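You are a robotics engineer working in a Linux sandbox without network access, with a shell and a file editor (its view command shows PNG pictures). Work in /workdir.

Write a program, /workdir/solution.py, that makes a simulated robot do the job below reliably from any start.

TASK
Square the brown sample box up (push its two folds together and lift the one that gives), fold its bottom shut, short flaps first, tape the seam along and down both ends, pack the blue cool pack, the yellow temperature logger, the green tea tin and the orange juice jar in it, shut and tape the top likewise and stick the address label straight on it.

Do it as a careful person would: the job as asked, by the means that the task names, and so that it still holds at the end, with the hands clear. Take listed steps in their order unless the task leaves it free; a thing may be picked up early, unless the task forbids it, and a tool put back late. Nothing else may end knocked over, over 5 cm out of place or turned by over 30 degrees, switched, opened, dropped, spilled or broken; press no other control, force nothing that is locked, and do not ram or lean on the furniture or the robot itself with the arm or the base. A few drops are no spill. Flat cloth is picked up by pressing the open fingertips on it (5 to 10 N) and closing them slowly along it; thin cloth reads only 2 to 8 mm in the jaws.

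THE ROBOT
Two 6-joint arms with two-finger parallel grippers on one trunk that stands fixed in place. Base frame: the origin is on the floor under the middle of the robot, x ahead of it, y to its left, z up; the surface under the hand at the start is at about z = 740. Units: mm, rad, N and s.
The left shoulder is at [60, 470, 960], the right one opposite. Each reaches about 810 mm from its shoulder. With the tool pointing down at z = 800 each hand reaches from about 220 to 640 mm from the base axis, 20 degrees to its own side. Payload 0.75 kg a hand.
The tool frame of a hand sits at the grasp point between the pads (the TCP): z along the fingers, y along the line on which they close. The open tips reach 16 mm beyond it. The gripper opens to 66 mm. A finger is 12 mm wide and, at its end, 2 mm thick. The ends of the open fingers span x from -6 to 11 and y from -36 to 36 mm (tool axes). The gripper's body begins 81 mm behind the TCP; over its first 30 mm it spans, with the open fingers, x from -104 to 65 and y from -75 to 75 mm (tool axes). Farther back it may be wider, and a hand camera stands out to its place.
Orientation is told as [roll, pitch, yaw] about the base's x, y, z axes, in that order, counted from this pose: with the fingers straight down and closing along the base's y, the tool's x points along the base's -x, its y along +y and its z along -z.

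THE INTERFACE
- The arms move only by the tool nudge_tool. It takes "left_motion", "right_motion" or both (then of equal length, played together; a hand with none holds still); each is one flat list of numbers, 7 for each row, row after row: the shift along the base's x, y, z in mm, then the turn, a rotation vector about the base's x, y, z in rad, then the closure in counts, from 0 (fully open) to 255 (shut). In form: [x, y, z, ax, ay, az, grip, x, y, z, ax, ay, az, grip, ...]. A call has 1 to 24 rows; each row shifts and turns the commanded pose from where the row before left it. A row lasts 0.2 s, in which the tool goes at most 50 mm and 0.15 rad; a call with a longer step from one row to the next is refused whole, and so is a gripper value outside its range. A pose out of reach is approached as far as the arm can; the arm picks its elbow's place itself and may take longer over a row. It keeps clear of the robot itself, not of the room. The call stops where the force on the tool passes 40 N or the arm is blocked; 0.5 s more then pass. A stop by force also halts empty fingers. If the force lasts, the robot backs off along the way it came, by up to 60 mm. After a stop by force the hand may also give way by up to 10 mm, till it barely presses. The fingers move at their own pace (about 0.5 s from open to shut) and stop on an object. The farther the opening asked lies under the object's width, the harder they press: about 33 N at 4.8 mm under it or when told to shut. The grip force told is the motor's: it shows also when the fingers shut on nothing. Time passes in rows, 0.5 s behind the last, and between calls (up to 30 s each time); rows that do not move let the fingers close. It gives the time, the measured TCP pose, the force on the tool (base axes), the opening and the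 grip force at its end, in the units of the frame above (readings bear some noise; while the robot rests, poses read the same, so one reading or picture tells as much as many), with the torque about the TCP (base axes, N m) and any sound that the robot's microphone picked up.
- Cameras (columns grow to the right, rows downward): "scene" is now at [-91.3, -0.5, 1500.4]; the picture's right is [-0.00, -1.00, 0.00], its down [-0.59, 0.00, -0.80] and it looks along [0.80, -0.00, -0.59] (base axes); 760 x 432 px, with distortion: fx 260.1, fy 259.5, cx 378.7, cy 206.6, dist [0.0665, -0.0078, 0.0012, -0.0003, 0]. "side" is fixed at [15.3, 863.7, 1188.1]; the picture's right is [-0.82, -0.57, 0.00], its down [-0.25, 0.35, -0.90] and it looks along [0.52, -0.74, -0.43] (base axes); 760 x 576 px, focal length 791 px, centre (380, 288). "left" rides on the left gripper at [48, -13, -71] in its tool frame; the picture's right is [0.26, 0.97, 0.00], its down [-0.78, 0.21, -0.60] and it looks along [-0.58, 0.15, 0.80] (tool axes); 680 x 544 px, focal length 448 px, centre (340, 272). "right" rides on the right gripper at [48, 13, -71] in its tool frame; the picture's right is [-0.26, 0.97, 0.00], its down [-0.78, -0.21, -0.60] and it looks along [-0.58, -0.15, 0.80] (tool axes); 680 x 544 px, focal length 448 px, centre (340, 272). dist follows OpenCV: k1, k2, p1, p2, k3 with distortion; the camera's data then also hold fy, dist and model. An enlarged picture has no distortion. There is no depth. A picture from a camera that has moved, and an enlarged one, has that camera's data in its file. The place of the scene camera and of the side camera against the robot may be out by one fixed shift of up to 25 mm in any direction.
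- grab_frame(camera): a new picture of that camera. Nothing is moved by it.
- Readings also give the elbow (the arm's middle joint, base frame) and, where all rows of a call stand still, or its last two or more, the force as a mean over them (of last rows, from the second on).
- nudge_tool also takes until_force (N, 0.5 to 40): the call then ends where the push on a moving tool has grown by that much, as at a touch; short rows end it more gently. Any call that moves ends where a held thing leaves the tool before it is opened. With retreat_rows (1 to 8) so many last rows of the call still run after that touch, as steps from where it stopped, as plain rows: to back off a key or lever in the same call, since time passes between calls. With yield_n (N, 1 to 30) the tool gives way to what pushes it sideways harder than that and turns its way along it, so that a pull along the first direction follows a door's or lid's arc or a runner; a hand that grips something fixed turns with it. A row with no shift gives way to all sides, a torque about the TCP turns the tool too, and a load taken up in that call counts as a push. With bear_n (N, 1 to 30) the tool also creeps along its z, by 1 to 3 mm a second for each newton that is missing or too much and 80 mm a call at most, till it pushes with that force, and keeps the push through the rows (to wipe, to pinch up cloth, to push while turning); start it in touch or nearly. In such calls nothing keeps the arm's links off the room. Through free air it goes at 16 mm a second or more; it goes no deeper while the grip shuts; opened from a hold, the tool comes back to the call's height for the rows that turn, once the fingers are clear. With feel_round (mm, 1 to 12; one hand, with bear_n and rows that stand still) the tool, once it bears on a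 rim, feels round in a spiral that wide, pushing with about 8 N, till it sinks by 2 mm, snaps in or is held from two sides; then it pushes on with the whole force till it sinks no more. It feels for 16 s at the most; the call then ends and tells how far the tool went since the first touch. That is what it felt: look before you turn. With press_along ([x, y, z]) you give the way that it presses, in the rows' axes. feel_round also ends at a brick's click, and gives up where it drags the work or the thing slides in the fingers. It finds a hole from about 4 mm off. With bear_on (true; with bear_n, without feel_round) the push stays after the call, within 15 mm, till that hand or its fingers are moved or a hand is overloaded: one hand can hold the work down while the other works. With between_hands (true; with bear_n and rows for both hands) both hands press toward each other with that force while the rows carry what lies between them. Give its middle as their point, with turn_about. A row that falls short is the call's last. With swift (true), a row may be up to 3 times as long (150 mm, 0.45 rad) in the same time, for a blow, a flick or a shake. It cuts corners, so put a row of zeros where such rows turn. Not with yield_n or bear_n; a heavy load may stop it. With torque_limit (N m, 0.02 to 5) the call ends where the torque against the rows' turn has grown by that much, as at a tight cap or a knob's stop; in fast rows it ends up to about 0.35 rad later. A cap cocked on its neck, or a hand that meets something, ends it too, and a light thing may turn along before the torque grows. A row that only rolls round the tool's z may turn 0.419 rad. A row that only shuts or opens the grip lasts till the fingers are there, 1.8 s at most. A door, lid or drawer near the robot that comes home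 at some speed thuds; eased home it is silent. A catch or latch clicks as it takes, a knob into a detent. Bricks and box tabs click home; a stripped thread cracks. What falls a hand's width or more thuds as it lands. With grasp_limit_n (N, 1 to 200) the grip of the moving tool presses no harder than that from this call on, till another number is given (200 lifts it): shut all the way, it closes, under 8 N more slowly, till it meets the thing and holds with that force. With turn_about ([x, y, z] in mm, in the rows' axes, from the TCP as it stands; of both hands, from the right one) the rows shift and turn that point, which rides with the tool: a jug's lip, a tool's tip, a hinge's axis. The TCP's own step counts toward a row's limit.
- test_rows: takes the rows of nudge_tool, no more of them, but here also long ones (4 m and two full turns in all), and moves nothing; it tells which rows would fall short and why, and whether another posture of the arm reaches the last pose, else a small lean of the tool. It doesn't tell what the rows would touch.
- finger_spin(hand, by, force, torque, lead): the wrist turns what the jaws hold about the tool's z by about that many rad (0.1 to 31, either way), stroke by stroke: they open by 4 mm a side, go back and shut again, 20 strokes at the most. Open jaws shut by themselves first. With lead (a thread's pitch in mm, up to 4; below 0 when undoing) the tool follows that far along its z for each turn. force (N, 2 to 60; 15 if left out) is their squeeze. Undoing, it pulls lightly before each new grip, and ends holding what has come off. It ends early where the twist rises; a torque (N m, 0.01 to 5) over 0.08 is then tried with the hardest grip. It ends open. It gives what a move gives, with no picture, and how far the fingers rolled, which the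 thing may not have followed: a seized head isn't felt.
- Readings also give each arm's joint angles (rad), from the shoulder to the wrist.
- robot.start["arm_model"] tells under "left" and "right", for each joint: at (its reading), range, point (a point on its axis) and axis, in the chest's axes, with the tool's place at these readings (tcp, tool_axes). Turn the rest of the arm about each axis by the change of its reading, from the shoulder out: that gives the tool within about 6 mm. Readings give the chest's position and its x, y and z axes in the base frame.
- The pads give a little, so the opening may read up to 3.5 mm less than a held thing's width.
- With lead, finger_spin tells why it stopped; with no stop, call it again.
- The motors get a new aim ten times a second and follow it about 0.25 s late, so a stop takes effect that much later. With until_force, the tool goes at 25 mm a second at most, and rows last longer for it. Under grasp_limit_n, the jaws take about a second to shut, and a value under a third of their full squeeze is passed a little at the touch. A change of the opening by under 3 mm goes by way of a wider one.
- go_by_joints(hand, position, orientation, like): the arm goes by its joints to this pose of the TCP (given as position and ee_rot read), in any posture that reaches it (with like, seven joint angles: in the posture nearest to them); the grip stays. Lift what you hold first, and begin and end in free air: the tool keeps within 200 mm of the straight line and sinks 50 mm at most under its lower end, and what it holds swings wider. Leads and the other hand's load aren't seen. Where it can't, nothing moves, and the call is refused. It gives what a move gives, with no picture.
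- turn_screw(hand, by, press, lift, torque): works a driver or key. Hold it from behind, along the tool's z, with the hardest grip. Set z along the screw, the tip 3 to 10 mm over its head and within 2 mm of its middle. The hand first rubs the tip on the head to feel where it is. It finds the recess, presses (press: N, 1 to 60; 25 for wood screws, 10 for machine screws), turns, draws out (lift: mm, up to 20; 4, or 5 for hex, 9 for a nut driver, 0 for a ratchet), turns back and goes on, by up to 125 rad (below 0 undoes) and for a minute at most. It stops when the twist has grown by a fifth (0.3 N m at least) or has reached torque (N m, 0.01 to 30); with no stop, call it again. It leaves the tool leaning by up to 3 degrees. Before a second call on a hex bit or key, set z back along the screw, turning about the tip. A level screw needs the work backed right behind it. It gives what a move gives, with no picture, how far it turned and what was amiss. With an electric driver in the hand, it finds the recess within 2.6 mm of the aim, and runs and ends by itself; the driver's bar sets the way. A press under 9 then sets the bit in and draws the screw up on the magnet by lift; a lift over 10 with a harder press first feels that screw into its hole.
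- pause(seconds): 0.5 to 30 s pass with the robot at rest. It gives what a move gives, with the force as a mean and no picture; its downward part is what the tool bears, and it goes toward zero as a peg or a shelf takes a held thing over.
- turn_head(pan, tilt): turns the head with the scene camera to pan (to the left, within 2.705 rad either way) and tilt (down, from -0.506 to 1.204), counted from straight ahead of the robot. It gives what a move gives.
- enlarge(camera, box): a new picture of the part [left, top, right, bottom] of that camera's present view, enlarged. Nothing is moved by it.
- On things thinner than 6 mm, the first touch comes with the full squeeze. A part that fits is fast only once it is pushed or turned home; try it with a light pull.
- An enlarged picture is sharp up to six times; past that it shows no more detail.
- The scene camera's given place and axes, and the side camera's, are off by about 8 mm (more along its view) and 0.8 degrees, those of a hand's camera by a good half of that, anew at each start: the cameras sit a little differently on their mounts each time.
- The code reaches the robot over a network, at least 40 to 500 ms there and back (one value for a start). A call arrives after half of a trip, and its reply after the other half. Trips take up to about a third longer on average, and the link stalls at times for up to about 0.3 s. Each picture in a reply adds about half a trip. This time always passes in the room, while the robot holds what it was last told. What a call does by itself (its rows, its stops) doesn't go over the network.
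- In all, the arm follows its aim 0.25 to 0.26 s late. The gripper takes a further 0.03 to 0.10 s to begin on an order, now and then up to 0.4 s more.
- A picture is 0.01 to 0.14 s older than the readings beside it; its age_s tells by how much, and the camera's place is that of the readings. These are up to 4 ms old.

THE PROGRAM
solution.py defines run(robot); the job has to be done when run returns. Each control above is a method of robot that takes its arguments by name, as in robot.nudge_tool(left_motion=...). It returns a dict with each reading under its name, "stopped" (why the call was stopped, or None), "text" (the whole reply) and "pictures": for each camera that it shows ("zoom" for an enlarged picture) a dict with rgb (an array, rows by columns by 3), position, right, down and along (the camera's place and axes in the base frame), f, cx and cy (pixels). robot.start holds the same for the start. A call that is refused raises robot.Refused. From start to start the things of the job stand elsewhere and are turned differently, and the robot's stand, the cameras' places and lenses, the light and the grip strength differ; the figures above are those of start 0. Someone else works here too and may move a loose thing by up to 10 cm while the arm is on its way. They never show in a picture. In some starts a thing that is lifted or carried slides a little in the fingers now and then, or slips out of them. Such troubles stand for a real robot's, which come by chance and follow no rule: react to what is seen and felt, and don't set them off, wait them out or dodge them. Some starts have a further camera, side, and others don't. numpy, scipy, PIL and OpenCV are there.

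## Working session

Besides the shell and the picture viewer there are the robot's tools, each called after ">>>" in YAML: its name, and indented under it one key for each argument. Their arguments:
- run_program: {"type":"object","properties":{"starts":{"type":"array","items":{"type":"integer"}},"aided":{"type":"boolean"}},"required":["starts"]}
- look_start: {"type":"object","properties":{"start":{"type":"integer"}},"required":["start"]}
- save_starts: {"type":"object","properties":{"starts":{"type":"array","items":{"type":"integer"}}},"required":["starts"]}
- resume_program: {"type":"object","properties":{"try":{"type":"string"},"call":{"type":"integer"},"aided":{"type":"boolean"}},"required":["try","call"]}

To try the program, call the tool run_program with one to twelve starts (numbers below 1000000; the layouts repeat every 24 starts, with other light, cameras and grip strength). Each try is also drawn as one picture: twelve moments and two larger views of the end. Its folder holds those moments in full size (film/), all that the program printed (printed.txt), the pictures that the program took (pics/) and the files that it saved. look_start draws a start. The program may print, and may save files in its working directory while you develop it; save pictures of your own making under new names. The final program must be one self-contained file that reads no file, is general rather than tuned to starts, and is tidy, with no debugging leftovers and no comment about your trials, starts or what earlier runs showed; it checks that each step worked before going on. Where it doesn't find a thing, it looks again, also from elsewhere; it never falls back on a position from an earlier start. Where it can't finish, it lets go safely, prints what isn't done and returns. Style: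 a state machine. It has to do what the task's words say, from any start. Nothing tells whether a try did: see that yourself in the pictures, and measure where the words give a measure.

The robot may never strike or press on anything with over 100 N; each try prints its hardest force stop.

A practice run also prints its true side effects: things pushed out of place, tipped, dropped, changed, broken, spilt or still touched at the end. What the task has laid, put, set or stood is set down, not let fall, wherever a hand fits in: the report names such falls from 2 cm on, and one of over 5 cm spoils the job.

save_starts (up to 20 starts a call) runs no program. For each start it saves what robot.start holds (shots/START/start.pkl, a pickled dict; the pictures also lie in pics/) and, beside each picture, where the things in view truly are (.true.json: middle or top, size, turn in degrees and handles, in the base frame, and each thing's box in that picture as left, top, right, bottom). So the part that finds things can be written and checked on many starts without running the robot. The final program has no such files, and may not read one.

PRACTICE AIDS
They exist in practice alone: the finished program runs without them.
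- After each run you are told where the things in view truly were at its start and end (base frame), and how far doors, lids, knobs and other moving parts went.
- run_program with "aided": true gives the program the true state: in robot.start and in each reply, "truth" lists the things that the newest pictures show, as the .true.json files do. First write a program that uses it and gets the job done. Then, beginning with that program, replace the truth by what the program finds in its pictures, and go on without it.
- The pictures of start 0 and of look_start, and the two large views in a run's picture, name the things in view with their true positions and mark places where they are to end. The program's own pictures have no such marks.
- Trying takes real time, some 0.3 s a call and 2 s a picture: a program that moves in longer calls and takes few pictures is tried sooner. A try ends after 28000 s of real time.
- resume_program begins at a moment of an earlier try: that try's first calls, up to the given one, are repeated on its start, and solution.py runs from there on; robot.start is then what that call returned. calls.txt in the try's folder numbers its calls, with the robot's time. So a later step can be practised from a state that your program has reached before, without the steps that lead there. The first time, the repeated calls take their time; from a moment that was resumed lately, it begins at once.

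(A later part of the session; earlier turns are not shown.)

```bash
cd /workdir && cat src/10_geometry.py src/20_arm.py
```

```text
"""Makes up the brown sample box, packs it, tapes it shut and labels it.

Lengths are in mm, angles in degrees unless they belong to joints, poses are 4 x 4 matrices.
"""
import itertools

import cv2
import numpy as np
from scipy import ndimage
from scipy.optimize import least_squares
from scipy.spatial.distance import cdist
from scipy.spatial.transform import Rotation

# ---------------------------------------------------------------- geometry

X, Y, Z = np.eye(3)
TABLE = 740.0


class Trouble(Exception):
    """A step did not work out."""


def vec(*values):
    return np.array(values, float)


def unit(v):
    return np.asarray(v, float) / np.linalg.norm(v)


def pose(position=(0, 0, 0), axes=np.eye(3)):
    T = np.eye(4)
    T[:3, :3], T[:3, 3] = axes, position
    return T


def shift(x, y, z):
    return pose((x, y, z))


def spin(rotvec):
    return cv2.Rodrigues(np.asarray(rotvec, float))[0]


def rotvec_of(axes):
    return Rotation.from_matrix(axes).as_rotvec()


def turn(axis, degrees, about=(0, 0, 0)):
    R = spin(unit(axis) * np.radians(degrees))
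    return pose(np.asarray(about) - R @ about, R)


def twist(six):
    """The pose given by a shift and a rotation vector in degrees."""
    return pose(six[:3], spin(np.radians(six[3:6])))


def inverse(T):
    return pose(-T[:3, :3].T @ T[:3, 3], T[:3, :3].T)


def place(T, points):
    return np.asarray(points, float) @ T[:3, :3].T + T[:3, 3]


def step(A, B):
    """The shift and the rotation vector (rad), in base axes, that lead from A to B."""
    return np.r_[B[:3, 3] - A[:3, 3], rotvec_of(B[:3, :3] @ A[:3, :3].T)]


def stepped(A, six):
    return pose(A[:3, 3] + six[:3], spin(six[3:]) @ A[:3, :3])


def aim(position, along, closing):
    """The tool pose with the fingers pointing `along` and the tool's y nearest to `closing`."""
    z = unit(along)
    x = unit(np.cross(closing, z))
    return pose(position, np.column_stack([x, np.cross(z, x), z]))


def on_table(x, y, yaw, height=0.0):
    return shift(x, y, TABLE + height) @ turn(Z, yaw)


def heading(v):
    return np.degrees(np.arctan2(v[1], v[0]))


def wrap(degrees, period=360.0):
    return (degrees + period / 2) % period - period / 2


def sin(degrees):
    return np.sin(np.radians(degrees))


def cos(degrees):
    return np.cos(np.radians(degrees))


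def between(A, B, count):
    """So many poses on the straight way from A to B, the last being B."""
    return [stepped(A, step(A, B) * (i + 1) / count) for i in range(count)]


class Block:
    """A cuboid about the origin of a frame."""

    def __init__(self, frame, half):
        self.frame, self.half = frame, np.asarray(half, float)

    def distance(self, points):
        beyond = np.abs(place(inverse(self.frame), points)) - self.half
        return np.linalg.norm(np.maximum(beyond, 0), axis=-1) + np.minimum(beyond.max(-1), 0)

    def corners(self):
        return place(self.frame, self.half * list(itertools.product((-1, 1), repeat=3)))


DOWN = turn(Y, 180)
HALF_TURN = turn(Z, 180)
# ---------------------------------------------------------------- the arms

SHOULDER = vec(60, -470, 960)
UPPER_ARM, UPPER_ARM_BEND, FOREARM, HAND = 305.85, 0.196, 300.0, 199.8
JOINT_LOW = vec(-2.95, -1.75, 0.42, -2.95, -1.75, -2.95)
JOINT_HIGH = vec(2.95, 1.17, 3.0, 2.95, 2.12, 2.95)
DEAD_BAND = np.radians([0.17, 1.12, 0.4, 0.18, 0.25, 0.25])
DROOP = np.radians([0.3, 0.22, 0.16, 0.4, 0.4, 2.0])            # rad per N m of the arm's own weight
SOFTNESS = np.radians([0.36, 0.5, 0.19, 0.7, 0.32, 4.2])        # rad per N m of a load
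SWEEP = vec(500, 500, 400, 200, 220, 100)                       # mm that the hand goes for one rad
WRIST_BEND = 0.22                                               # rows do not lead a straighter wrist well
OPENING = 66.0
TIP = vec(4, 0, 16)                                             # middle of the fingertips, tool axes
HAND_BALLS = np.array([(x, s * y, z, radius) for s in (1, -1) for x, y, z, radius in (
    (4, 30, 6, 10), (8, 40, -20, 18), (10, 45, -52, 24), (0, 50, -100, 30), (52, 6, -78, 15), (-82, 6, -102, 27),
    (0, 8, -135, 38), (0, 8, -195, 40))], float)
CLUTTER = Block(on_table(0, 0, 0), (2000, 2000, 78))             # all that lies about on the table
SURROUNDINGS = [CLUTTER, Block(shift(0, 0, 740), (190, 2000, 100)), Block(shift(-130, 0, 1200), (90, 90, 600)),
                Block(shift(1000, 0, 740), (240, 2000, 400))]


def about_z(a):
    return np.array([[np.cos(a), -np.sin(a), 0], [np.sin(a), np.cos(a), 0], [0, 0, 1]])


def about_y(a):
    return np.array([[np.cos(a), 0, np.sin(a)], [0, 1, 0], [-np.sin(a), 0, np.cos(a)]])


def room(track):
    """How far (rad) the joints stay from their ends along a track; below zero it is out of reach."""
    track = np.atleast_2d(track)
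    wraps = np.abs(np.diff(track, axis=0)).max(initial=0) > np.pi
    return -1.0 if wraps else min((track - JOINT_LOW).min(), (JOINT_HIGH - track).min())


def wrist_turn(a, b):
    """If the wrist straightens between two postures: those just before and after, alike in all other joints."""
    if a[4] * b[4] >= 0:
        return ()
    straight = a + (b - a) * a[4] / (a[4] - b[4])
    return [straight + np.copysign(WRIST_BEND, q[4]) * np.eye(6)[4] for q in (a, b)]


def gap(balls, others):
    return (cdist(balls[:, :3], others[:, :3]) - balls[:, 3:] - others[:, 3]).min()


class Arm:
    """One arm: its kinematics, how its readings are off, and how its soft joints trail a command."""

    def __init__(self, side, start):
        self.side = side
        self.sign = 1 if side == "left" else -1
        self.mirror = np.diag([1.0, -self.sign, 1.0, 1.0])
        self.shoulder = place(self.mirror, SHOULDER)
        self.offsets = np.zeros(6)
        self.stand = np.eye(4)
        self.load, self.load_balls = (0.0, np.zeros(3)), np.zeros((0, 4))
        self.push, self.pushing, self.push_point = np.zeros(3), np.zeros(3), TIP
        self.read(start)
        self.told_mount = inverse(self.told) @ camera_pose(start["pictures"][side])
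        self.mount = self.told_mount
        self.opening = min(self.width, OPENING)
        self.aim_joints = self.joints
        self.lead = np.zeros(6)
        self.bias = np.zeros(6)
        self.command = self.command_for(self.joints, self.lead)

    def read(self, reply):
        side = self.side
        axes = Rotation.from_euler("xyz", reply[side + "_ee_rot"]).as_matrix()
        self.told = pose(reply[side + "_position"], axes) @ DOWN
        self.joints = np.delete(np.array(reply[side + "_joint angles"], float), 2)
        self.width = reply[side + "_grip_width"]
        self.force = np.array(reply[side + "_contact_force"], float)

    def set_errors(self, errors):
        """Joint offsets (6), the shoulder's shift and tilt (5), the camera's seat (6)."""
        self.offsets = np.radians(errors[:6])
        self.stand = pose(self.shoulder) @ twist(np.r_[errors[6:11], 0]) @ pose(-self.shoulder)
        self.mount = self.told_mount @ twist(errors[11:17])

    @staticmethod
    def links(q):
        """Elbow, wrist, joint axes and tool axes of a right arm."""
        waist = about_z(q[0])
        fore = waist @ about_y(q[1] + q[2])
        rolled = fore @ about_z(q[3])
        tool = rolled @ about_y(q[4]) @ about_z(q[5])
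        elbow = SHOULDER + UPPER_ARM * (waist @ about_y(q[1] + UPPER_ARM_BEND))[:, 2]
        axes = np.array([Z, waist[:, 1], waist[:, 1], fore[:, 2], rolled[:, 1], tool[:, 2]])
        return elbow, elbow + FOREARM * fore[:, 2], axes, tool

    def ideal_pose(self, q):
        _, wrist, _, tool = self.links(q)
        return self.mirror @ pose(wrist + HAND * tool[:, 2], tool) @ self.mirror

    def ideal_joints(self, T, near=None):
        """Of the wrist's two postures this takes the one nearest to `near`, else the one bent forward."""
        T = self.mirror @ T @ self.mirror
        wrist = T[:3, 3] - HAND * T[:3, 2] - SHOULDER
        bend = np.arccos(np.clip((wrist @ wrist - UPPER_ARM ** 2 - FOREARM ** 2) / (2 * UPPER_ARM * FOREARM), -1, 1))
        waist = np.arctan2(wrist[1], wrist[0])
        lean = (np.arctan2(np.hypot(*wrist[:2]), wrist[2])
                - np.arctan2(FOREARM * np.sin(bend), UPPER_ARM + FOREARM * np.cos(bend)))
        W = (about_z(waist) @ about_y(lean + bend)).T @ T[:3, :3]
        postures = [vec(waist, lean - UPPER_ARM_BEND, bend + UPPER_ARM_BEND, np.arctan2(s * W[1, 2], s * W[0, 2]),
                        s * np.arccos(np.clip(W[2, 2], -1, 1)), np.arctan2(s * W[2, 1], -s * W[2, 0])) for s in (1, -1)]
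        return postures[near is not None and int(np.cos(postures[0][3] - near[3]) < 0)]

    def pose_at(self, q):
        return self.stand @ self.ideal_pose(q + self.offsets)

    def joints_for(self, T, near=None):
        return self.ideal_joints(inverse(self.stand) @ T, near) - self.offsets

    def track(self, poses, near):
        """The joints along a path that sets out from the posture `near`."""
        return list(itertools.accumulate(poses, lambda q, T: self.joints_for(T, q), initial=near))[1:]

    def postures(self, T):
        q = self.joints_for(T)
        return q, self.joints_for(T, q + np.pi)

    def ease(self, path):
        """How well the arm can follow a path (below zero: not at all), and the posture to begin it in."""
        poses = path[:1] + [T for A, B in zip(path, path[1:]) for T in between(A, B, 4)]
        rated = []
        for q in self.postures(path[0]):
            track = np.array(self.track(poses, q))
            score = min(room(track), np.abs(track[:, 4]).min() / 1.5, 0.3)
            rated.append((score * (1 - 0.04 * np.abs(q - self.aim_joints).sum()) if score > 0 else score, q))
        return max(rated, key=lambda pair: pair[0])

    def balls(self, q):
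        """Balls (x, y, z, radius) that cover the hand, its load and the forearm."""
        elbow, wrist, _, _ = self.links(q)
        hand = np.vstack([HAND_BALLS, self.load_balls])
        return np.column_stack([np.vstack([place(self.pose_at(q), hand[:, :3]), place(self.mirror, np.linspace(wrist, elbow, 6))]),
                                np.r_[hand[:, 3], [32] * 6]])

    def fingers(self):
        """The corners of each finger, in the tool's axes."""
        sections = (((-1.5, 9), (0, 2), 16), ((-12, 32), (0, 22), -45))
        return [[(x, s * (self.width / 2 + y), z) for xs, ys, z in sections for x in xs for y in ys] for s in (1, -1)]

    def corrected(self, told, joints):
        return self.pose_at(joints) @ inverse(self.ideal_pose(joints)) @ told

    @property
    def now(self):
        return self.corrected(self.told, self.joints)

    @property
    def goal(self):
        return self.pose_at(self.aim_joints)

    def sag(self, q):
        """How far the joints give under the arm's weight, its load and what it pushes with."""
        elbow, wrist, axes, tool = self.links(q)
        pivots = np.array([SHOULDER, SHOULDER, elbow, wrist, wrist, wrist])
        hand = pose(wrist + HAND * tool[:, 2], tool) @ self.mirror

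        def torque(force, at, joints=6):
            return (np.cross(at - pivots, force) * axes).sum(1) * (np.arange(6) < joints) / 1000

        own = (torque(-7.8 * Z, 0.35 * SHOULDER + 0.65 * elbow, 2) + torque(-6.9 * Z, (elbow + wrist) / 2, 3)
               + torque(-6.4 * Z, wrist + tool @ vec(-12, 0, 70)))
        weight, centre = self.load
        return DROOP * own + SOFTNESS * (torque(-weight * Z, place(hand, centre))
                                         + torque(-place(self.mirror, self.pushing), place(hand, self.push_point)))

    def command_for(self, q, lead):
        """The command that brings the joints to q in spite of their friction and their load."""
        T = self.ideal_pose(q)
        T = stepped(T, step(self.ideal_pose(q + self.sag(q) - lead), T))
        return pose(T[:3, 3] + self.bias[:3], T[:3, :3] @ spin(self.bias[3:]))

    def learn_bias(self, gain):
        """Takes up what the arm, at rest in free air, is off its aim; gives that in mm and degrees."""
        miss = step(self.told, self.ideal_pose(self.aim_joints))
        self.bias += gain * np.r_[miss[:3], self.told[:3, :3].T @ miss[3:]]
        return np.linalg.norm(miss[:3]), np.degrees(np.linalg.norm(miss[3:]))

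    def row_to(self, q):
        self.lead = np.clip(self.lead + 6 * (q - self.aim_joints), -DEAD_BAND, DEAD_BAND)
        self.aim_joints = q
        self.pushing = self.pushing + (self.push - self.pushing) / max(1.0, np.linalg.norm(self.push - self.pushing) / 4)
        row = step(self.command, self.command_for(q, self.lead))
        row /= max(1.0, np.linalg.norm(row[:3]) / 49.5, np.linalg.norm(row[3:]) / 0.149)
        self.command = stepped(self.command, row)
        return [*map(float, row), float(np.clip(255 * (1 - self.opening / OPENING), 0, 255))]

    def restart(self):
        """After a stop the command lies where the arm stands."""
        self.aim_joints, self.lead = self.joints, np.zeros(6)
        self.push = self.pushing = np.zeros(3)
        self.command = self.command_for(self.joints, self.lead)


class Rig:
    """The robot: moves the arms along true poses and takes pictures with true camera poses."""

    def __init__(self, robot):
        self.robot = robot
        self.left, self.right = Arm("left", robot.start), Arm("right", robot.start)
        self.arms = (self.left, self.right)
        self.head = robot.start["pictures"]["scene"]
        self.head_error = np.eye(4)
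        self.obstacles = []
        self.heard = []
        self.gains = {}

    def call(self, name, **arguments):
        try:
            reply = getattr(self.robot, name)(**arguments)
        except self.robot.Refused as refusal:
            raise Trouble("the robot refused: %s" % refusal) from None
        if "left_position" in reply:
            for arm in self.arms:
                arm.read(reply)
        self.heard.append(str(reply.get("heard", "")))
        return reply

    def play(self, tracks, free, **options):
        """Plays a list of joint angles for each arm, one to a row."""
        count = max(map(len, tracks.values()))
        size = -(-count // -(-count // 24))
        for first in range(0, count, size):
            rows = {arm.side + "_motion": [number for i in range(first, min(first + size, count))
                                           for number in arm.row_to(track[min(i, len(track) - 1)])]
                    for arm, track in tracks.items()}
            reply = self.call("nudge_tool", **rows, **options)
            if reply["stopped"] or "out of reach" in reply["text"]:
                for arm in tracks:
                    arm.restart()
                raise Trouble("the arm was stopped: %s" % (reply["stopped"] or "out of reach"))
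            if free:
                for arm in tracks:
                    arm.learn_bias(0.6)
        for arm in tracks:
            arm.aim_joints = arm.joints_for(arm.goal, arm.joints)

    def move(self, paths, speed=120.0, rate=35.0, free=False, rest=1, **options):
        """Moves in straight lines through poses; `paths` maps each arm to a pose or a list of poses.

        With `free` nothing is touched on the way, so that what an arm is off can be corrected.
        """
        paths = {arm: [arm.goal] + (path if isinstance(path, list) else [path]) for arm, path in paths.items()}
        legs = max(map(len, paths.values())) - 1
        paths = {arm: path + path[-1:] * (legs + 1 - len(path)) for arm, path in paths.items()}
        steps = {arm: [step(a, b) for a, b in zip(path, path[1:])] for arm, path in paths.items()}
        seconds = [max(max(np.linalg.norm(s[i][:3]) / speed, np.degrees(np.linalg.norm(s[i][3:])) / rate, 1e-3)
                       for s in steps.values()) for i in range(legs)]
        seconds = [np.ceil(s / 0.2) * 0.2 if s > 0.15 else s for s in seconds]
        ends = np.r_[0, np.cumsum(seconds)]
        marks = np.interp(np.linspace(0, ends[-1], int(np.ceil(ends[-1] / 0.2 - 1e-6)) + 1)[1:], ends, range(legs + 1))
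        tracks = {}
        for arm, path in paths.items():
            poses = [stepped(path[i], steps[arm][i] * (mark - i))
                     for mark, i in zip(marks, np.minimum(marks.astype(int), legs - 1))]
            tracks[arm] = arm.track(poses + poses[-1:] * rest, arm.aim_joints)
            if room([arm.aim_joints] + tracks[arm]) < min(0.0, room(arm.aim_joints)):
                raise Trouble("the %s arm does not reach" % arm.side)
        self.play(tracks, free, **options)

    def route(self, arm, goal, others):
        """Postures, one to a row, that lead to the posture `goal` clear of the scene and of the balls `others`."""
        def clearance(q):
            balls = arm.balls(q)
            return min(gap(balls, others), *((block.distance(balls[:, :3]) - balls[:, 3]).min()
                                             for block in SURROUNDINGS + self.obstacles))

        def fine(corners):
            corners = corners[:1] + [q for a, b in zip(corners, corners[1:]) for q in (*wrist_turn(a, b), b)]
            return np.vstack([np.linspace(a, b, 2 + int(np.abs((b - a) * SWEEP).max() / 20)) for a, b in zip(corners, corners[1:])])

        def worst(postures):
            gone = np.r_[0, np.cumsum(np.abs(np.diff(postures, axis=0) * SWEEP).max(1))]
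            wanted = np.minimum(20, np.minimum(ends[0] + 0.1 * gone, ends[1] + 0.1 * (gone[-1] - gone)) - 4)
            return min(clearance(q) - least for q, least in zip(postures, wanted))

        start, dice = arm.aim_joints, np.random.default_rng(0)
        ends = clearance(start), clearance(goal)
        detours = [[]]
        for size in np.linspace(0.15, 1, 30):
            away = np.r_[dice.uniform((-0.7, -0.9, -0.5), (0.2, -0.2, 0.5)), dice.uniform(-0.4, 0.4, 3) * (1, 0, 1)] * size
            detours += [[(start + goal) / 2 + away], [start + away, goal + away]]
        for vias in detours:
            postures = fine([start, *(np.clip(q, JOINT_LOW, JOINT_HIGH) for q in vias), goal])
            if worst(postures) >= 0:
                poses = [arm.ideal_pose(q) for q in postures]
                rows = np.cumsum([0] + [max(np.linalg.norm(s[:3]) / 42, np.linalg.norm(s[3:]) / 0.135, np.abs(d).max() / 0.2, 1e-3)
                                        for s, d in zip(map(step, poses, poses[1:]), np.diff(postures, axis=0))])
                marks = np.linspace(0, rows[-1], int(np.ceil(rows[-1])) + 1)[1:]
                return [*np.column_stack([np.interp(marks, rows, joint) for joint in postures.T]), goal]
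        raise Trouble("the %s arm finds no free way" % arm.side)

    def swing(self, goals):
        """Goes by the joints through free air. A goal is a pose, or a path: the arm gets ready to follow it."""
        tracks = {}
        for arm, goal in goals.items():
            score, q = arm.ease(goal) if isinstance(goal, list) else (room(arm.joints_for(goal)), arm.joints_for(goal))
            if score < 0:
                raise Trouble("the %s arm does not reach" % arm.side)
            other = self.left if arm is self.right else self.right
            track = self.route(arm, q, other.balls(tracks[other][-1] if tracks else other.aim_joints))
            flips = q[4] * arm.aim_joints[4] < 0
            if tracks and (flips or gap(np.vstack([*map(arm.balls, track)]), np.vstack([*map(other.balls, tracks[other])])) < 30):
                self.play(tracks, True)
                tracks = {}
            tracks[arm] = self.straighten_through(arm, track) if flips else track
        self.play(tracks, True)

    def straighten_through(self, arm, track):
        """Follows a track past the place where the wrist is straight, which rows cannot pass; gives the rest."""
        before, after = max(map(wrist_turn, [arm.aim_joints] + track, track), key=len)
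        self.play({arm: [q for q in track if q[4] / before[4] > 1] + [before]}, False)
        arm.aim_joints, arm.lead, arm.bias = after, np.zeros(6), np.zeros(6)
        arm.command = arm.command_for(arm.aim_joints, arm.lead)
        reply = self.call("go_by_joints", hand=arm.side, position=arm.command[:3, 3].tolist(),
                          orientation=Rotation.from_matrix((arm.command @ DOWN)[:3, :3]).as_euler("xyz").tolist(),
                          like=np.insert(arm.aim_joints, 2, 0.0).tolist())
        if reply["stopped"] or np.abs(arm.joints - arm.aim_joints).max() > 0.8:
            arm.restart()
            raise Trouble("the %s wrist did not turn over" % arm.side)
        return [q for q in track[:-1] if q[4] / after[4] > 1] + track[-1:]

    def settle(self, *arms, within=1.5):
        """Corrects arms that stand in free air till they are at their goals."""
        for _ in range(4):
            misses = {arm: step(arm.now, arm.goal) for arm in arms}
            off = [arm for arm, miss in misses.items()
                   if np.linalg.norm(miss[:3]) > within or np.linalg.norm(miss[3:]) > within / 150]
            if not off:
                return
            self.play({arm: [arm.aim_joints] * 2 for arm in off}, True)

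    def jaws(self, openings, rows=4, **options):
        for arm, opening in openings.items():
            arm.opening = opening
        self.play({arm: [arm.aim_joints] * rows for arm in openings}, False, **options)

    def press(self, forces):
        """Makes arms push with these forces (N) where they stand, till told otherwise."""
        for arm, force in forces.items():
            arm.push = np.asarray(force, float)
        rows = 2 + int(max(np.linalg.norm(arm.push - arm.pushing) for arm in forces) / 4)
        self.play({arm: [arm.aim_joints] * rows for arm in forces}, False)

    def develop(self, camera, picture):
        if camera not in self.gains:
            self.gains[camera] = white_balance(picture["rgb"])
        return View(picture, self.gains[camera])

    def hand_view(self, arm):
        view = self.develop(arm.side, self.call("grab_frame", camera=arm.side)["pictures"][arm.side])
        view.joints, view.told = arm.joints, view.pose @ inverse(arm.told_mount)
        view.pose = arm.corrected(view.told, view.joints) @ arm.mount
        view.hidden = finger_mask(arm, view, 10) > 0
        return view

    def face_table(self):
        self.call("turn_head", pan=0.0, tilt=0.9)
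        self.head = self.call("grab_frame", camera="scene")["pictures"]["scene"]

    def head_view(self, points):
        """An enlarged picture from the head that shows all these points."""
        whole = View(self.head)
        pixels = whole.project(points)
        size = vec(*whole.rgb.shape[1::-1])
        half = size / 2 * min(1.0, (np.ptp(pixels, axis=0) / size).max() * 1.06)
        middle = np.clip((pixels.min(0) + pixels.max(0)) / 2, half, size - half)
        box = [int(round(v)) for v in (*(middle - half), *(middle + half))]
        view = self.develop("scene", self.call("enlarge", camera="scene", box=box)["pictures"]["zoom"])
        view.told = view.pose
        view.pose = self.head_error @ view.told
        view.hidden = robot_mask(self.arms, view) > 0
        return view
```

```bash
cd /workdir && cat src/50_things.py src/55_paths.py dev/job.py dev/tail.py
```

```text
# ---------------------------------------------------------------- finding things

COLOURS = {                     # hue from and to, saturations at which it begins to count and counts fully, least value
    "card": (14, 48, 0.1, 0.36, 0.08), "orange": (14, 44, 0.45, 0.58, 0.12), "red": (-25, 12, 0.33, 0.48, 0.1),
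    "yellow": (40, 72, 0.25, 0.4, 0.2), "green": (90, 172, 0.17, 0.32, 0.08), "blue": (185, 228, 0.3, 0.46, 0.1)}
ON_TABLE, IN_HAND = (60, 60, 0, 0, 0, 25), (12, 2, 8, 4, 15, 8)     # how far a thing may lie off its guess
END, SIDE, TOP, FLOOR = 123.7, 88.7, 52.5, -45.3                    # the squared box's faces, from its middle
LONG_HINGE, SHORT_HINGE = (87.0, 50.5), (122.0, 46.7)               # how far out and how far up
ROLL, ROLLER = vec(82, 26.3, 30), vec(190, -36.3, 30)               # in the tape gun's frame
LABEL_HEIGHT = 75.0


def colour_mask(view, colour):
    """How much each pixel has of this colour, from zero to one."""
    if colour not in view.masks:
        hue, saturation, value = hsv(cv2.GaussianBlur(view.rgb, (0, 0), 0.7))
        if colour == "white":
            pale = saturation < 0.3
            view.masks[colour] = pale & (value > np.mean(np.percentile(value * pale, (55, 99.9))))
        else:
            first, last, faint, full, least = COLOURS[colour]
            view.masks[colour] = ((hue > first) & (hue < last) & (value > least)) * np.clip((saturation - faint) / (full - faint), 0, 1)
    return view.masks[colour] * np.float32(~(view.hidden | view.shaded))


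def brick(xs, ys, zs, rounded=0.0):
    corners = np.array(list(itertools.product(xs, ys, zs)), float)
    inward = np.sign(corners.mean(0) - corners) * rounded * 0.6
    return np.vstack([corners + inward * (1 - axis) for axis in (X, Y, Z)]) if rounded else corners


def drum(radius, zs, x=0.0, y=0.0):
    return np.array([(x + radius * cos(a), y + radius * sin(a), z) for z in zs for a in range(0, 360, 15)])


class Outline:
    """Points on the visible outline of a thing's parts, and where their colours end in a picture."""

    def __init__(self, view, colours, parts, reach):
        points = np.vstack(parts)
        pixels = view.project(points)
        self.view, self.scale = view, view.focal[0] / max(place(inverse(view.pose), points)[:, 2].mean(), 60)
        spacing = max(2.5, np.ptp(np.clip(pixels, 0, 700), axis=0).sum() / 110)
        drawn, starts, rows = np.zeros(view.rgb.shape[:2], np.uint8), np.cumsum([0, *map(len, parts)]), []
        for i in sorted(range(len(parts)), key=lambda i: -np.linalg.norm(parts[i].mean(0) - view.eye)):
            label = 1 + colours.index(colours[i])
            order = starts[i] + paint(drawn, pixels[starts[i]:starts[i + 1]], label)
            order = np.r_[order, order[0]]
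            round_it = np.r_[0, np.cumsum(np.linalg.norm(np.diff(pixels[order], axis=0), axis=1))]
            share, side = np.modf(np.interp(np.arange(0.5, min(round_it[-1], 9000), spacing), round_it, range(len(order))))
            rows.append(np.column_stack([order[side.astype(int)], order[side.astype(int) + 1], share, 0 * share + label]))
        first, second, share, label = np.vstack(rows).T
        self.first, self.second, self.share = first.astype(int), second.astype(int), share[:, None]
        tangent = pixels[self.second] - pixels[self.first]
        self.normal = tangent[:, ::-1] * (1, -1) / (np.linalg.norm(tangent, axis=1, keepdims=True) + 1e-9)
        spots = self.spots(points)

        def beside(image, offset, outside):
            return ndimage.map_coordinates(image, (spots + offset * self.normal).T[::-1], order=0, cval=outside)

        covered = np.uint8(view.hidden | view.shaded)
        within = beside(drawn, -1.5, 255)
        rim = ((within == label) | (within == 255)) & (beside(drawn, 2, 0) != label) & (beside(drawn, 4, 0) != label)
        clear = beside(covered, -2, 1) + beside(covered, 2, 1) == 0
        self.found, self.good = spots.copy(), np.zeros(len(spots), bool)
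        for colour in set(colours):
            chosen = rim & clear & (label == 1 + colours.index(colour))
            self.search(colour_mask(view, colour), covered, chosen, max(reach * self.scale, 2.5))
        self.count = max((rim & clear).sum(), 0.35 * rim.sum())

    def spots(self, points):
        pixels = self.view.project(points)
        return pixels[self.first] * (1 - self.share) + pixels[self.second] * self.share

    def search(self, mask, covered, chosen, reach):
        """Moves the chosen points to where the colour falls off most steeply."""
        pitch = reach / 20
        width = max(8, round(2.5 / pitch))
        offsets = np.arange(-20 - width, 21 + width) * pitch
        lines = self.found[chosen, None] + self.normal[chosen, None] * offsets[:, None]
        sums, unseen = np.cumsum(sample(mask, lines), axis=1), np.cumsum(sample(covered, lines, 1), axis=1)
        fall = (2 * sums[:, width:-width] - sums[:, :-2 * width] - sums[:, 2 * width:]
                - unseen[:, 2 * width:] + unseen[:, width:-width]) / width
        offsets = offsets[width:-width] + pitch / 2
        best = (fall - 0.25 * np.abs(offsets) / reach).argmax(1)
        self.found[chosen] += self.normal[chosen] * offsets[best, None]
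        self.good[chosen] = fall[np.arange(len(best)), best] > 0.25

    def misses(self, points):
        return ((self.spots(points) - self.found) * self.normal).sum(1)[self.good] / self.scale


class Thing:
    """Convex coloured parts in a frame that rests on the table. The first part is the one that catches the eye."""

    reaches = (16, 10, 6, 4)    # how far from the outline its edges are looked for, round by round

    def __init__(self, name, period, *parts):
        self.name, self.period = name, period
        self.colours, self.solids = map(list, zip(*parts))
        self.frame = None
        self.shape = self.play = np.zeros(0)

    def parts(self, shape):
        return self.solids

    def points(self):
        return place(self.frame, np.vstack(self.parts(self.shape)))

    def blocks(self):
        return [Block(self.frame @ pose((part.min(0) + part.max(0)) / 2), np.ptp(part, axis=0) / 2) for part in self.parts(self.shape)]

    def fit(self, views, guess, freedom=ON_TABLE, reaches=None):
        """Gives the share of the outline that agrees with the pictures, the frame and the shape that fit best."""
        spread, reaches = np.r_[freedom, self.play], reaches or self.reaches
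        free = np.eye(len(spread))[:, spread > 0]
        values = np.zeros(free.shape[1])

        def state(v):
            return guess @ twist((free @ v)[:6]), self.shape + (free @ v)[6:]

        def misses(v):
            frame, shape = state(v)
            points = place(frame, np.vstack(self.parts(shape)))
            return np.concatenate([outline.misses(points) for outline in outlines])

        for reach in reaches:
            frame, shape = state(values)
            outlines = [Outline(view, self.colours, [place(frame, part) for part in self.parts(shape)], reach) for view in views]
            values = robust_fit(misses, values, spread[spread > 0], max(reach / 4, 0.8), rounds=2)
        agreed = (np.abs(misses(values)) < max(2.5, reaches[-1] / 3)).sum()
        return (agreed / max(sum(outline.count for outline in outlines), 1), *state(values))

    def spot(self, view):
        """Tries the thing on every patch of its colour; gives the best fit."""
        def likelihood(fit):
            turned = 0 if self.frame is None else wrap(heading(fit[1][:, 0]) - heading(self.frame[:, 0]), self.period)
            return fit[0] - abs(turned) / 600

        middle = self.parts(self.shape)[0].mean(0)
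        area = np.prod(np.ptp(self.parts(self.shape)[0], axis=0)[:2])
        mask = cv2.morphologyEx(np.uint8(colour_mask(view, self.colours[0]) > 0.6), cv2.MORPH_CLOSE, np.ones((3, 3)))
        _, _, stats, centres = cv2.connectedComponentsWithStats(mask)
        fits = []
        for pixels, at in zip(stats[1:, 4], view.at_height(centres[1:], TABLE + middle[2])):
            size = pixels * (np.linalg.norm(at - view.eye) / view.focal[0]) ** 2 / area
            if 0.15 < size < 6 and 120 < at[0] < 850 and abs(at[1]) < 780:
                fits += [self.fit([view], on_table(*at[:2], yaw) @ shift(*-middle[:2], 0), reaches=[*area ** 0.5 * vec(0.45, 0.2)])
                         for yaw in range(0, self.period, 30)]
        fits = sorted(fits, key=lambda fit: -fit[0])[:4]
        return max([self.fit([view], fit[1]) for fit in fits], key=likelihood, default=(0.0, None, None))


class Box(Thing):
    """The box. Its shape: the angle of its corners, then how far its upper flaps (+x, -x, +y, -y) are folded in."""

    reaches = (40, 22, 12, 6, 4)

    def __init__(self):
        super().__init__("box", 180, *[("card", None)] * 5)
        self.stage = "lying"
        self.shape, self.play = vec(2, 0, 0, 0, 0), np.zeros(5)

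    def middle(self, shape):
        """The box's own axes in its frame: x across, y along it, z toward the end that is worked on."""
        if self.stage == "lying":
            return shift(0, -WIDTH / 2 * cos(shape[0]), SIDE + WIDTH / 2 * (sin(shape[0]) - 1)) @ turn(Y, -90)
        return shift(0, 0, HALF_TUBE if self.stage == "bottom" else TOP)

    @property
    def centre(self):
        return self.frame @ self.middle(self.shape)

    @property
    def top(self):
        """Axes on the shut upper end: x along the seam, the way the tape is laid."""
        return self.centre @ shift(0, 0, TOP) @ turn(Z, 90)

    def parts(self, shape):
        across = sin(shape[0]) * X - cos(shape[0]) * Y
        walls = [(s * WIDTH / 2 * across, s * Y, LENGTH / 2, LONG_HINGE[1]) for s in (1, -1)]
        walls += [(s * LENGTH / 2 * Y, -s * across, WIDTH / 2, SHORT_HINGE[1]) for s in (1, -1)]
        tube, flaps = [], []
        for (middle, along, half, up), angle in zip(walls, shape[1:]):
            outward = vec(along[1], -along[0], 0)
            way, face = cos(angle) * Z - sin(angle) * outward, sin(angle) * Z + cos(angle) * outward
            tube += [middle + (SIDE - WIDTH / 2) * outward + end * along + z * Z
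                     for end in (-half, half) for z in (-TOP if self.stage == "top" else -up - FLAP, up)]
            flaps.append([middle + 2 * outward + up * Z + CARD / 2 * face + length * way + end * along
                          for length in (-2, FLAP) for end in (3 - half, half - 3)])
        return [place(self.middle(shape), part) for part in [tube] + flaps]

    def blocks(self):
        points = np.vstack(self.parts(self.shape))
        return [Block(self.frame @ pose((points.min(0) + points.max(0)) / 2), np.ptp(points, axis=0) / 2)]


class Label(Thing):
    """The label on its feeder; its -x end overhangs."""

    def __init__(self):
        super().__init__("address label", 180, ("white", brick((-57, 57), (-38, 38), (LABEL_HEIGHT,) * 2)))

    def blocks(self):
        return [Block(self.frame @ shift(26, 0, LABEL_HEIGHT / 2), (57, 62, LABEL_HEIGHT / 2))]


def tape_gun():
    """The gun as it lies on its side; its frame is under the place where it is gripped, x toward its nose."""
    return Thing("tape gun", 360, ("red", drum(38, (54, 56), *ROLL[:2])), ("red", drum(38, (4, 6), *ROLL[:2])),
                 ("orange", drum(55, (6, 54), *ROLL[:2])), ("red", brick((-107, 18), (-11.3, 11.3), (12, 48), 6)))


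def goods():
    return [Thing("cool pack", 180, ("blue", brick((-55, 55), (-27, 27), (0, 24), 5))),
            Thing("temperature logger", 180, ("yellow", brick((-37.5, 37.5), (-20, 20), (0, 20), 4))),
            Thing("tea tin", 30, ("green", drum(27, (0, 40)))),
            Thing("juice jar", 90, ("orange", brick((-22, 22), (-22, 22), (0, 46), 6)), ("white", drum(17, (48, 61))))]
# ---------------------------------------------------------------- where the hands go

SLIDE = 115.0                   # how far the box is slid to the right while it is squared
TAPING_YAW = 58.0
OFF_END = END + 12              # where the middle of the gun's roller is while it rolls on an end wall
GUN_GRIP = aim((2, 0, 31), -Z, -Y)


def tips(frame, at, along, closing, point=TIP):
    """The tool pose that puts a point of the fingertips at a place given in `frame`."""
    return frame @ aim(at, along, closing) @ pose(-point)


def raised(T, height):
    return shift(0, 0, height) @ T


def on_flat_box(frame, sign, height=0.0):
    return tips(frame, (-20, sign * 150 - WIDTH / 2, 11 + height), (sin(15), 0, -cos(15)), Y)


def on_fold(frame, sign, angle, back=0.0):
    """A hand on the lying box when its corners have opened to `angle`.

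    The left fingertips stand on the table and lean so that their corners meet the middle of the fold. The right
    hand has one finger behind its fold and the other just over the box.
    """
    frame = frame @ shift(0, sign * back - np.interp(angle, (42, 90), (0, SLIDE)), 0)
    if sign > 0:
        steep = min(65, 130 - angle)
        at = (0, LENGTH / 2 + 1, 10 * cos(steep) + np.interp(angle, (30, 45), (0, 4)))
        return tips(frame, at, (0, -cos(steep), -sin(steep)), X, vec(-1.3, 0, 16))
    steep = np.interp(angle, (108, 132), (80, 66))
    out, off = np.interp(angle, (2, 90, 132), (170, 161, 155)), np.interp(angle, (2, 90), (8, 4))
    at = (0, -LENGTH / 2 - out * cos(angle) - off * sin(angle), 3.7 + out * sin(angle) - off * cos(angle))
    return tips(frame, at, (0, cos(steep), -sin(steep)), Y, vec(4, -33, 16))


def on_end(sign, height, roll, lean):
    """Fingertips on an end wall, in the box's axes. At no roll they stand side by side and a lean points them down."""
    return tips(shift(0, sign * END, height) @ turn(Y, roll), (0, 0, 0), (0, -sign * cos(lean), -sin(lean)), sign * X)


def standing_up(box, sign, station):
    """This and the next two give a list of the box's poses on its way, each with a hand's hold on it."""
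    lifted, upright = raised(box.centre, 90), raised(station, HALF_TUBE - 1)
    poses = [box.centre, lifted, *between(lifted, raised(upright, 40), 3), upright]
    return [(B, on_end(sign, 12, 90, lean)) for B, lean in zip(poses, (28, 28, 20, 12, 4, 4))]


def shifting(box, sign, station):
    lift = 15 if box.stage == "bottom" else 0
    first, last = box.centre, station @ box.middle(box.shape)
    poses = [first, raised(first, lift), *between(raised(first, lift), raised(last, lift), 3), raised(last, -1)]
    return [(B, on_end(1, 25, 220, -65) if sign > 0 else on_end(-1, 22, -54, 54)) for B in poses]


def turning_over(box, sign, station):
    poses = [box.centre] + [raised(station, 178) @ turn(Y, angle) for angle in range(0, -181, -30)]
    poses.append(raised(poses[-1], TOP - 179))
    return [(B, on_end(sign, -15, 180, lean)) for B, lean in zip(poses, (-35, -35, -15, 0, 0, 0, 15, 35, 35))]


def flap_point(hinge, angle, length, off):
    """How far out and up a point beside a flap's outer face lies when the flap is folded in by `angle`."""
    return hinge[0] - length * sin(angle) + off * cos(angle), hinge[1] + length * cos(angle) + off * sin(angle)


def on_short_flap(centre, sign, angle):
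    out, up = flap_point(SHORT_HINGE, angle, 70, 3)
    steep = np.interp(angle, (0, 90, 150), (50, 70, 90))
    return tips(centre, (0, sign * (out - 2), up), (0, -sign * cos(steep), -sin(steep)), -sign * X, vec(-1.3, 0, 16))


def on_long_flap(centre, sign, angle):
    out, up = flap_point(LONG_HINGE, angle, np.interp(angle, (40, 90), (68, 62)), 6)
    return tips(centre @ shift(sign * out, 0, up) @ turn(Z, 25), (0, 0, 0), (-sign * cos(52), 0, -sin(52)), sign * Y)


def inside_long_flap(centre, sign, angle):
    out, up = flap_point(LONG_HINGE, angle, 62, -6)
    return tips(centre, (sign * out, sign * 10, up), (sign * np.interp(-angle, (0, 60), (0, 0.3)), -sign * 0.5, -0.87), sign * X)


def astride_seam(top, height):
    return tips(top, (40, 0, height), (-cos(55), 0, -sin(55)), Y)


def beside_seam(top, height):
    return tips(top, (-10, -68, height), (0, cos(45), -sin(45)), -X)


def gun_at(top, along, height, slope):
    """The gun's frame with its roller over the seam and its handle rising by `slope` from the way it goes."""
    nose = vec(-cos(slope), 0, -sin(slope))
    return top @ pose((along, 0, height), np.column_stack([nose, np.cross(Y, nose), Y])) @ pose(-ROLLER)


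def item_grip(height, lean):
    return aim((0, 0, height), (-sin(lean), 0, -cos(lean)), -Y)


def label_grip(bearing):
    """A pinch on the label's overhanging corner."""
    return tips(np.eye(4), (-42, -21, LABEL_HEIGHT), (cos(35) * cos(bearing), cos(35) * sin(bearing), -sin(35)), Z)
STOP=None; FITS=[]
def name_of(t): return next((n for n in TRUTH if n.endswith(t.name)),None)
def flaps(): return ' '.join(f"{''.join(w[0] for w in n.split())}={t['now']:.0f}" for n,t in sorted(TRUTH.items()) if 'now' in t and (abs(t['now'])>.5))
def vs_truth(job,t,frame):
    if 'gauge' not in STATE or not TRUTH: return ''
    g=STATE['gauge']
    if t is job.box:
        I=inverse(t.centre)@g
        return ' '.join(f"{n[0]}{n[1]}{place(I,TRUTH[n]['centre'])}" for n in('brown sample box','back wall','left wall','right wall') if n in TRUTH)+' '+flaps()
    n=name_of(t)
    if not n: return 'no truth'
    x=TRUTH[n]; c=place(inverse(frame)@g,x['centre'])
    if t is job.gun: return f"true off {c-(ROLL+(-33.8,-10,-1))} {place(inverse(frame)@g,x['handles'][0])-ROLL-(-127.6,-26.6,-1)} tilt {x['tilt']}"
    return f"true off {c} yaw {wrap(x['yaw']+heading(g[:,0])-heading(frame[:,0]),90):.1f} tilt {x['tilt']}"
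_fit=Thing.fit
def _f(s,views,guess,*a,**k):
    if DRY: return 1.,guess,s.shape
    r=_fit(s,views,guess,*a,**k)
    if not k: s.last=r[0]; FITS.append(dict(n=STATE['rig'].n,state=STATE['state'],name=s.name,views=[getattr(v,'tag',None) for v in views],shaded=[np.packbits(v.shaded) for v in views],guess=guess,args=a,shape=s.shape.copy(),play=s.play.copy(),stage=getattr(s,"stage",None),r=copy.deepcopy(r),gauge=STATE.get('gauge')))
    return r
Thing.fit=_f; Thing.last=0
_keep=keep
def keep(view,tag): _keep(view,tag); view.tag=tag
_see,_held,_roll,_cal=Bench.see,Bench.see_held,Job.roll,calibrate
def _s(s,t,arm=None,**k):
    d=_see(s,t,arm,**k); note(' ',s.rig.n,'see',t.name,'q %.2f moved %.1f'%(t.last,d),t.frame[:2,3],'%.1f'%heading(t.frame[:,0]),t.shape if len(t.shape) else '',vs_truth(s,t,t.frame)); return d
def _h(s):
    g=s.held.grip; r=_held(s); h=s.held; note(' ',s.rig.n,'held',h.thing.name,'q %.2f'%h.thing.last,six(g@inverse(h.grip)),'w',h.arm.width,vs_truth(s,h.thing,h.arm.now@inverse(h.grip))); return r
def _r(s,*a,**k): _roll(s,*a,**k); note('   ',s.rig.n,'roll',np.array(a[-1]),k.get('push',''),'->',place(inverse(s.box.top)@s.right.now@inverse(s.held.grip),ROLLER),'w',s.right.width,'q4 %.2f'%s.right.joints[4])
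_press=Rig.press
def _pr(s,f):
    _press(s,f); note('   ',s.n,'press',*[f"{a.side[0]} {np.linalg.norm(a.push):.0f}N off {place(a.now,a.push_point)-place(a.goal,a.push_point)} F {a.force}" for a in f])
Bench.see,Bench.see_held,Job.roll,Rig.press=_s,_h,_r,_pr
def six(T): return np.r_[T[:3,3],np.degrees(rotvec_of(T[:3,:3]))]
def make_job(rig):
    job=Job(rig.robot if rig.robot.start['time_s']==0 else type('R',(),dict(start=pickle.load(open('/workdir/shots/3/start.pkl','rb')))))
    for k,v in job.__dict__.items(): STATE.setdefault(k,v)
    STATE.update(rig=rig,left=rig.left,right=rig.right,arms=rig.arms); job.__dict__=STATE; return job
def dry_world(job):
    def spot(s,view):
        n=name_of(s)
        if s is job.box: return 1.,s.frame,s.shape
        if n is None: return 1.,job.box.frame@shift(0,-420,0),s.shape
        x=TRUTH[n]; F=on_table(*x['centre'][:2],x['yaw']+90*(s is job.label)); return 1.,F@shift(-44,-15.6,0) if s is job.gun else F,s.shape
    Thing.spot=spot; j=Rig.jaws; p=Bench.pick
    def pick(s,arm,t,grips,width,*a,**k): s.rig.robot.floor={arm.side:width}; return p(s,arm,t,grips,width,*a,**k)
    Bench.pick=pick
def start_hook(job): pass
def main(rig,S,tag):
    job=make_job(rig); T0=dict(TRUTH)
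    if DRY: dry_world(job)
    start_hook(job)
    try:
        while job.state not in('done',STOP):
            note('==',job.state,job.box.stage,'call',rig.n,'t',round(rig.t),'cpu %.0f'%time.process_time()); old=job.state
            job.state=getattr(job,job.state)()
            if old=='survey' and 'left wall' in T0: STATE['gauge']=job.box.frame@shift(0,35,0)@inverse(on_table(*T0['left wall']['centre'][:2],T0['inside']['yaw']+90)); note('gauge',six(STATE['gauge']))
            rig.call('pause',seconds=0.5); _snap(rig)
    finally: print('ended in',job.state,job.box.stage,'call',rig.n); pickle.dump(FITS,open('fits.pkl','wb'))
# ---- development only
import pickle, os, time, traceback
np.set_printoptions(precision=1, suppress=True, linewidth=200)
LOG=[]; TRUTH={}; DRY=False
NOTE=open('notes.txt','w',buffering=1)
def note(*a): print(*a,file=NOTE)
_call=Rig.call
def _logged(self,name,**k):
    try: r=_call(self,name,**k)
    except Trouble as e: note('  !',self.n,'refused',name,str(k)[:420] if name!='nudge_tool' else '',e); raise
    self.n=getattr(self,'n',0)+1; self.t=r.get('time_s',getattr(self,'t',0))
    if r['pictures']: TRUTH.clear()
    TRUTH.update({t['name'].replace('brown sample box ',''):t for t in r.get('truth',[])})
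    LOG.append((self.n,name,k,{a:b for a,b in r.items() if a!='pictures'},{c:{a:b for a,b in p.items() if a!='rgb'} for c,p in r['pictures'].items()}))
    extra=[l for l in r['text'].split('\n') if not l.startswith(('left_','right_','time','chest','head','right joints','left joints','taken')) and 'cx and cy' not in l]
    if extra: note('  !',self.n,str(extra[-1:] if r['stopped'] else extra)[:260])
    return r
Rig.call=_logged
def keep(view,tag):
    os.makedirs('views',exist_ok=True); d=dict(view.__dict__); cv2.imwrite(f'views/{tag}.png',d.pop('rgb')[...,::-1]); d.pop('masks'); d.pop('shaded'); d['hid']=np.packbits(d.pop('hidden')); d['truth']=dict(TRUTH); d['state']=STATE.get('state'); pickle.dump(d,open(f'views/{tag}.pkl','wb'))
_hv,_hd=Rig.hand_view,Rig.head_view
def _armstate(s): return {a.side:dict(now=a.now,joints=a.joints,width=a.width,mount=a.mount) for a in s.arms}
def _a(s,arm,*a,**k): v=_hv(s,arm,*a,**k); v.arms=_armstate(s); keep(v,f'{s.n:04d}_{arm.side}'); return v
def _b(s,*a,**k): v=_hd(s,*a,**k); v.arms=_armstate(s); keep(v,f'{s.n:04d}_head'); return v
Rig.hand_view,Rig.head_view=_a,_b
def side(rig,at,r=230,tag='side'):
    w=View(rig.sidepic); px=w.project([np.add(at,d) for d in np.r_[np.eye(3),-np.eye(3)]*r]); c=px.mean(0); h=np.ptp(px,axis=0).max()/2*vec(1.15,.87); h=np.minimum(h,(380,288)); c=np.clip(c,h,vec(760,576)-h)
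    v=View(rig.call('enlarge',camera='side',box=[int(x) for x in (*(c-h),*(c+h))])['pictures']['zoom']); keep(v,f'{rig.n:04d}_{tag}'); return v
def look(rig,at,r=230): return rig.head_view([np.add(at,d) for d in np.r_[np.eye(3),-np.eye(3)]*r])
def tr(tag=''):
    s=' '.join(f"{''.join(w[0] for w in n.split())}={t['now']:.0f}" for n,t in sorted(TRUTH.items()) if 'now' in t)
    for n in ('brown sample box','red tape gun'):
        if n in TRUTH: t=TRUTH[n]; s+=f" | {n[-3:]} {[int(x) for x in t['centre']]} yaw {t['yaw']:.0f} tilt {t['tilt']}"
    print('  truth',tag,s)
def show(rig,arm,tag=''):
    e=step(arm.goal,arm.now); print(rig.n,tag,arm.side[0],arm.now[:3,3],'err',e[:3],np.degrees(e[3:]),'F',arm.force,'w',arm.width)
import copy, glob
SNAPS=[]; STATE={}
_play=Rig.play
def _snap(rig):
    SNAPS.append(dict(n=rig.n,key=(rig.t,rig.left.told[0,3],rig.right.told[0,3]),rig={k:copy.copy(v) if k=='obstacles' else [] if k=='heard' else v for k,v in rig.__dict__.items() if k not in('robot','left','right','arms')},
        arms=copy.deepcopy([a.__dict__ for a in rig.arms]),state=copy.deepcopy({k:v for k,v in STATE.items() if k not in('rig','left','right','arms')},{id(a):a.side for a in rig.arms})))
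def _p(rig,*a,**k):
    try: return _play(rig,*a,**k)
    finally: _snap(rig)
Rig.play=_p
def mark(rig,tag,/,**state):
    STATE.update(state); STATE['tag']=tag; rig.call('pause',seconds=0.5); _snap(rig); print('MARK',tag,'call',rig.n,'t',rig.t)
class _P(pickle.Pickler):
    def persistent_id(s,o): return o.__name__ if isinstance(o,type) and globals().get(o.__name__) is o and o.__module__==__name__ else None
class _U(pickle.Unpickler):
    def persistent_load(s,n): return globals()[n]
def snaps(f): return _U(open(f,'rb')).load()
def apply_snap(rig,d):
    rig.__dict__.update(d['rig'])
    for a,x in zip(rig.arms,d['arms']): a.__dict__.update(x)
    STATE.update(d['state'])
    if STATE.get('held'): STATE['held'].arm=getattr(rig,STATE['held'].arm)
def restore(robot):
    s=robot.start
    if s['time_s']==0:
        rig=Rig(robot); rig.n=0; rig.t=0; rig.sidepic=s['pictures'].get('side'); TRUTH.update({t['name'].replace('brown sample box ',''):t for t in s.get('truth',[])}); return rig
    rig=Rig(type('R',(),dict(start=pickle.load(open('/workdir/shots/3/start.pkl','rb'))))); rig.robot=robot
    off=lambda k:np.abs(np.array(k,float)-[s['time_s'],s['left_position'][0],s['right_position'][0]])@[10,1,1]
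    for f in glob.glob('/workdir/cache/*_*_*.pkl'):
        if off(os.path.basename(f)[:-4].split('_'))<4: d=pickle.load(open(f,'rb')); d['state']['tag']=d['tag']; apply_snap(rig,d); return rig
    for f in sorted(glob.glob('/workdir/runs/*/snaps.pkl'),reverse=True):
        d=min(snaps(f) or [dict(key=(0,0,0))],key=lambda d:off(d['key']))
        if off(d['key'])<4: apply_snap(rig,d); return rig
    raise RuntimeError('no snapshot')
def run(robot):
    rig=restore(robot); t=time.time()
    try: main(rig,STATE,STATE.get('tag'))
    except Exception as e: print('EXC',repr(e)[:110],[(f.name,f.lineno) for f in traceback.extract_tb(e.__traceback__)[1:]])
    finally:
        pickle.dump(LOG,open('log.pkl','wb')); _P(open('snaps.pkl','wb')).dump(SNAPS); print('real %.0f cpu %.0f'%(time.time()-t,time.process_time()))
```

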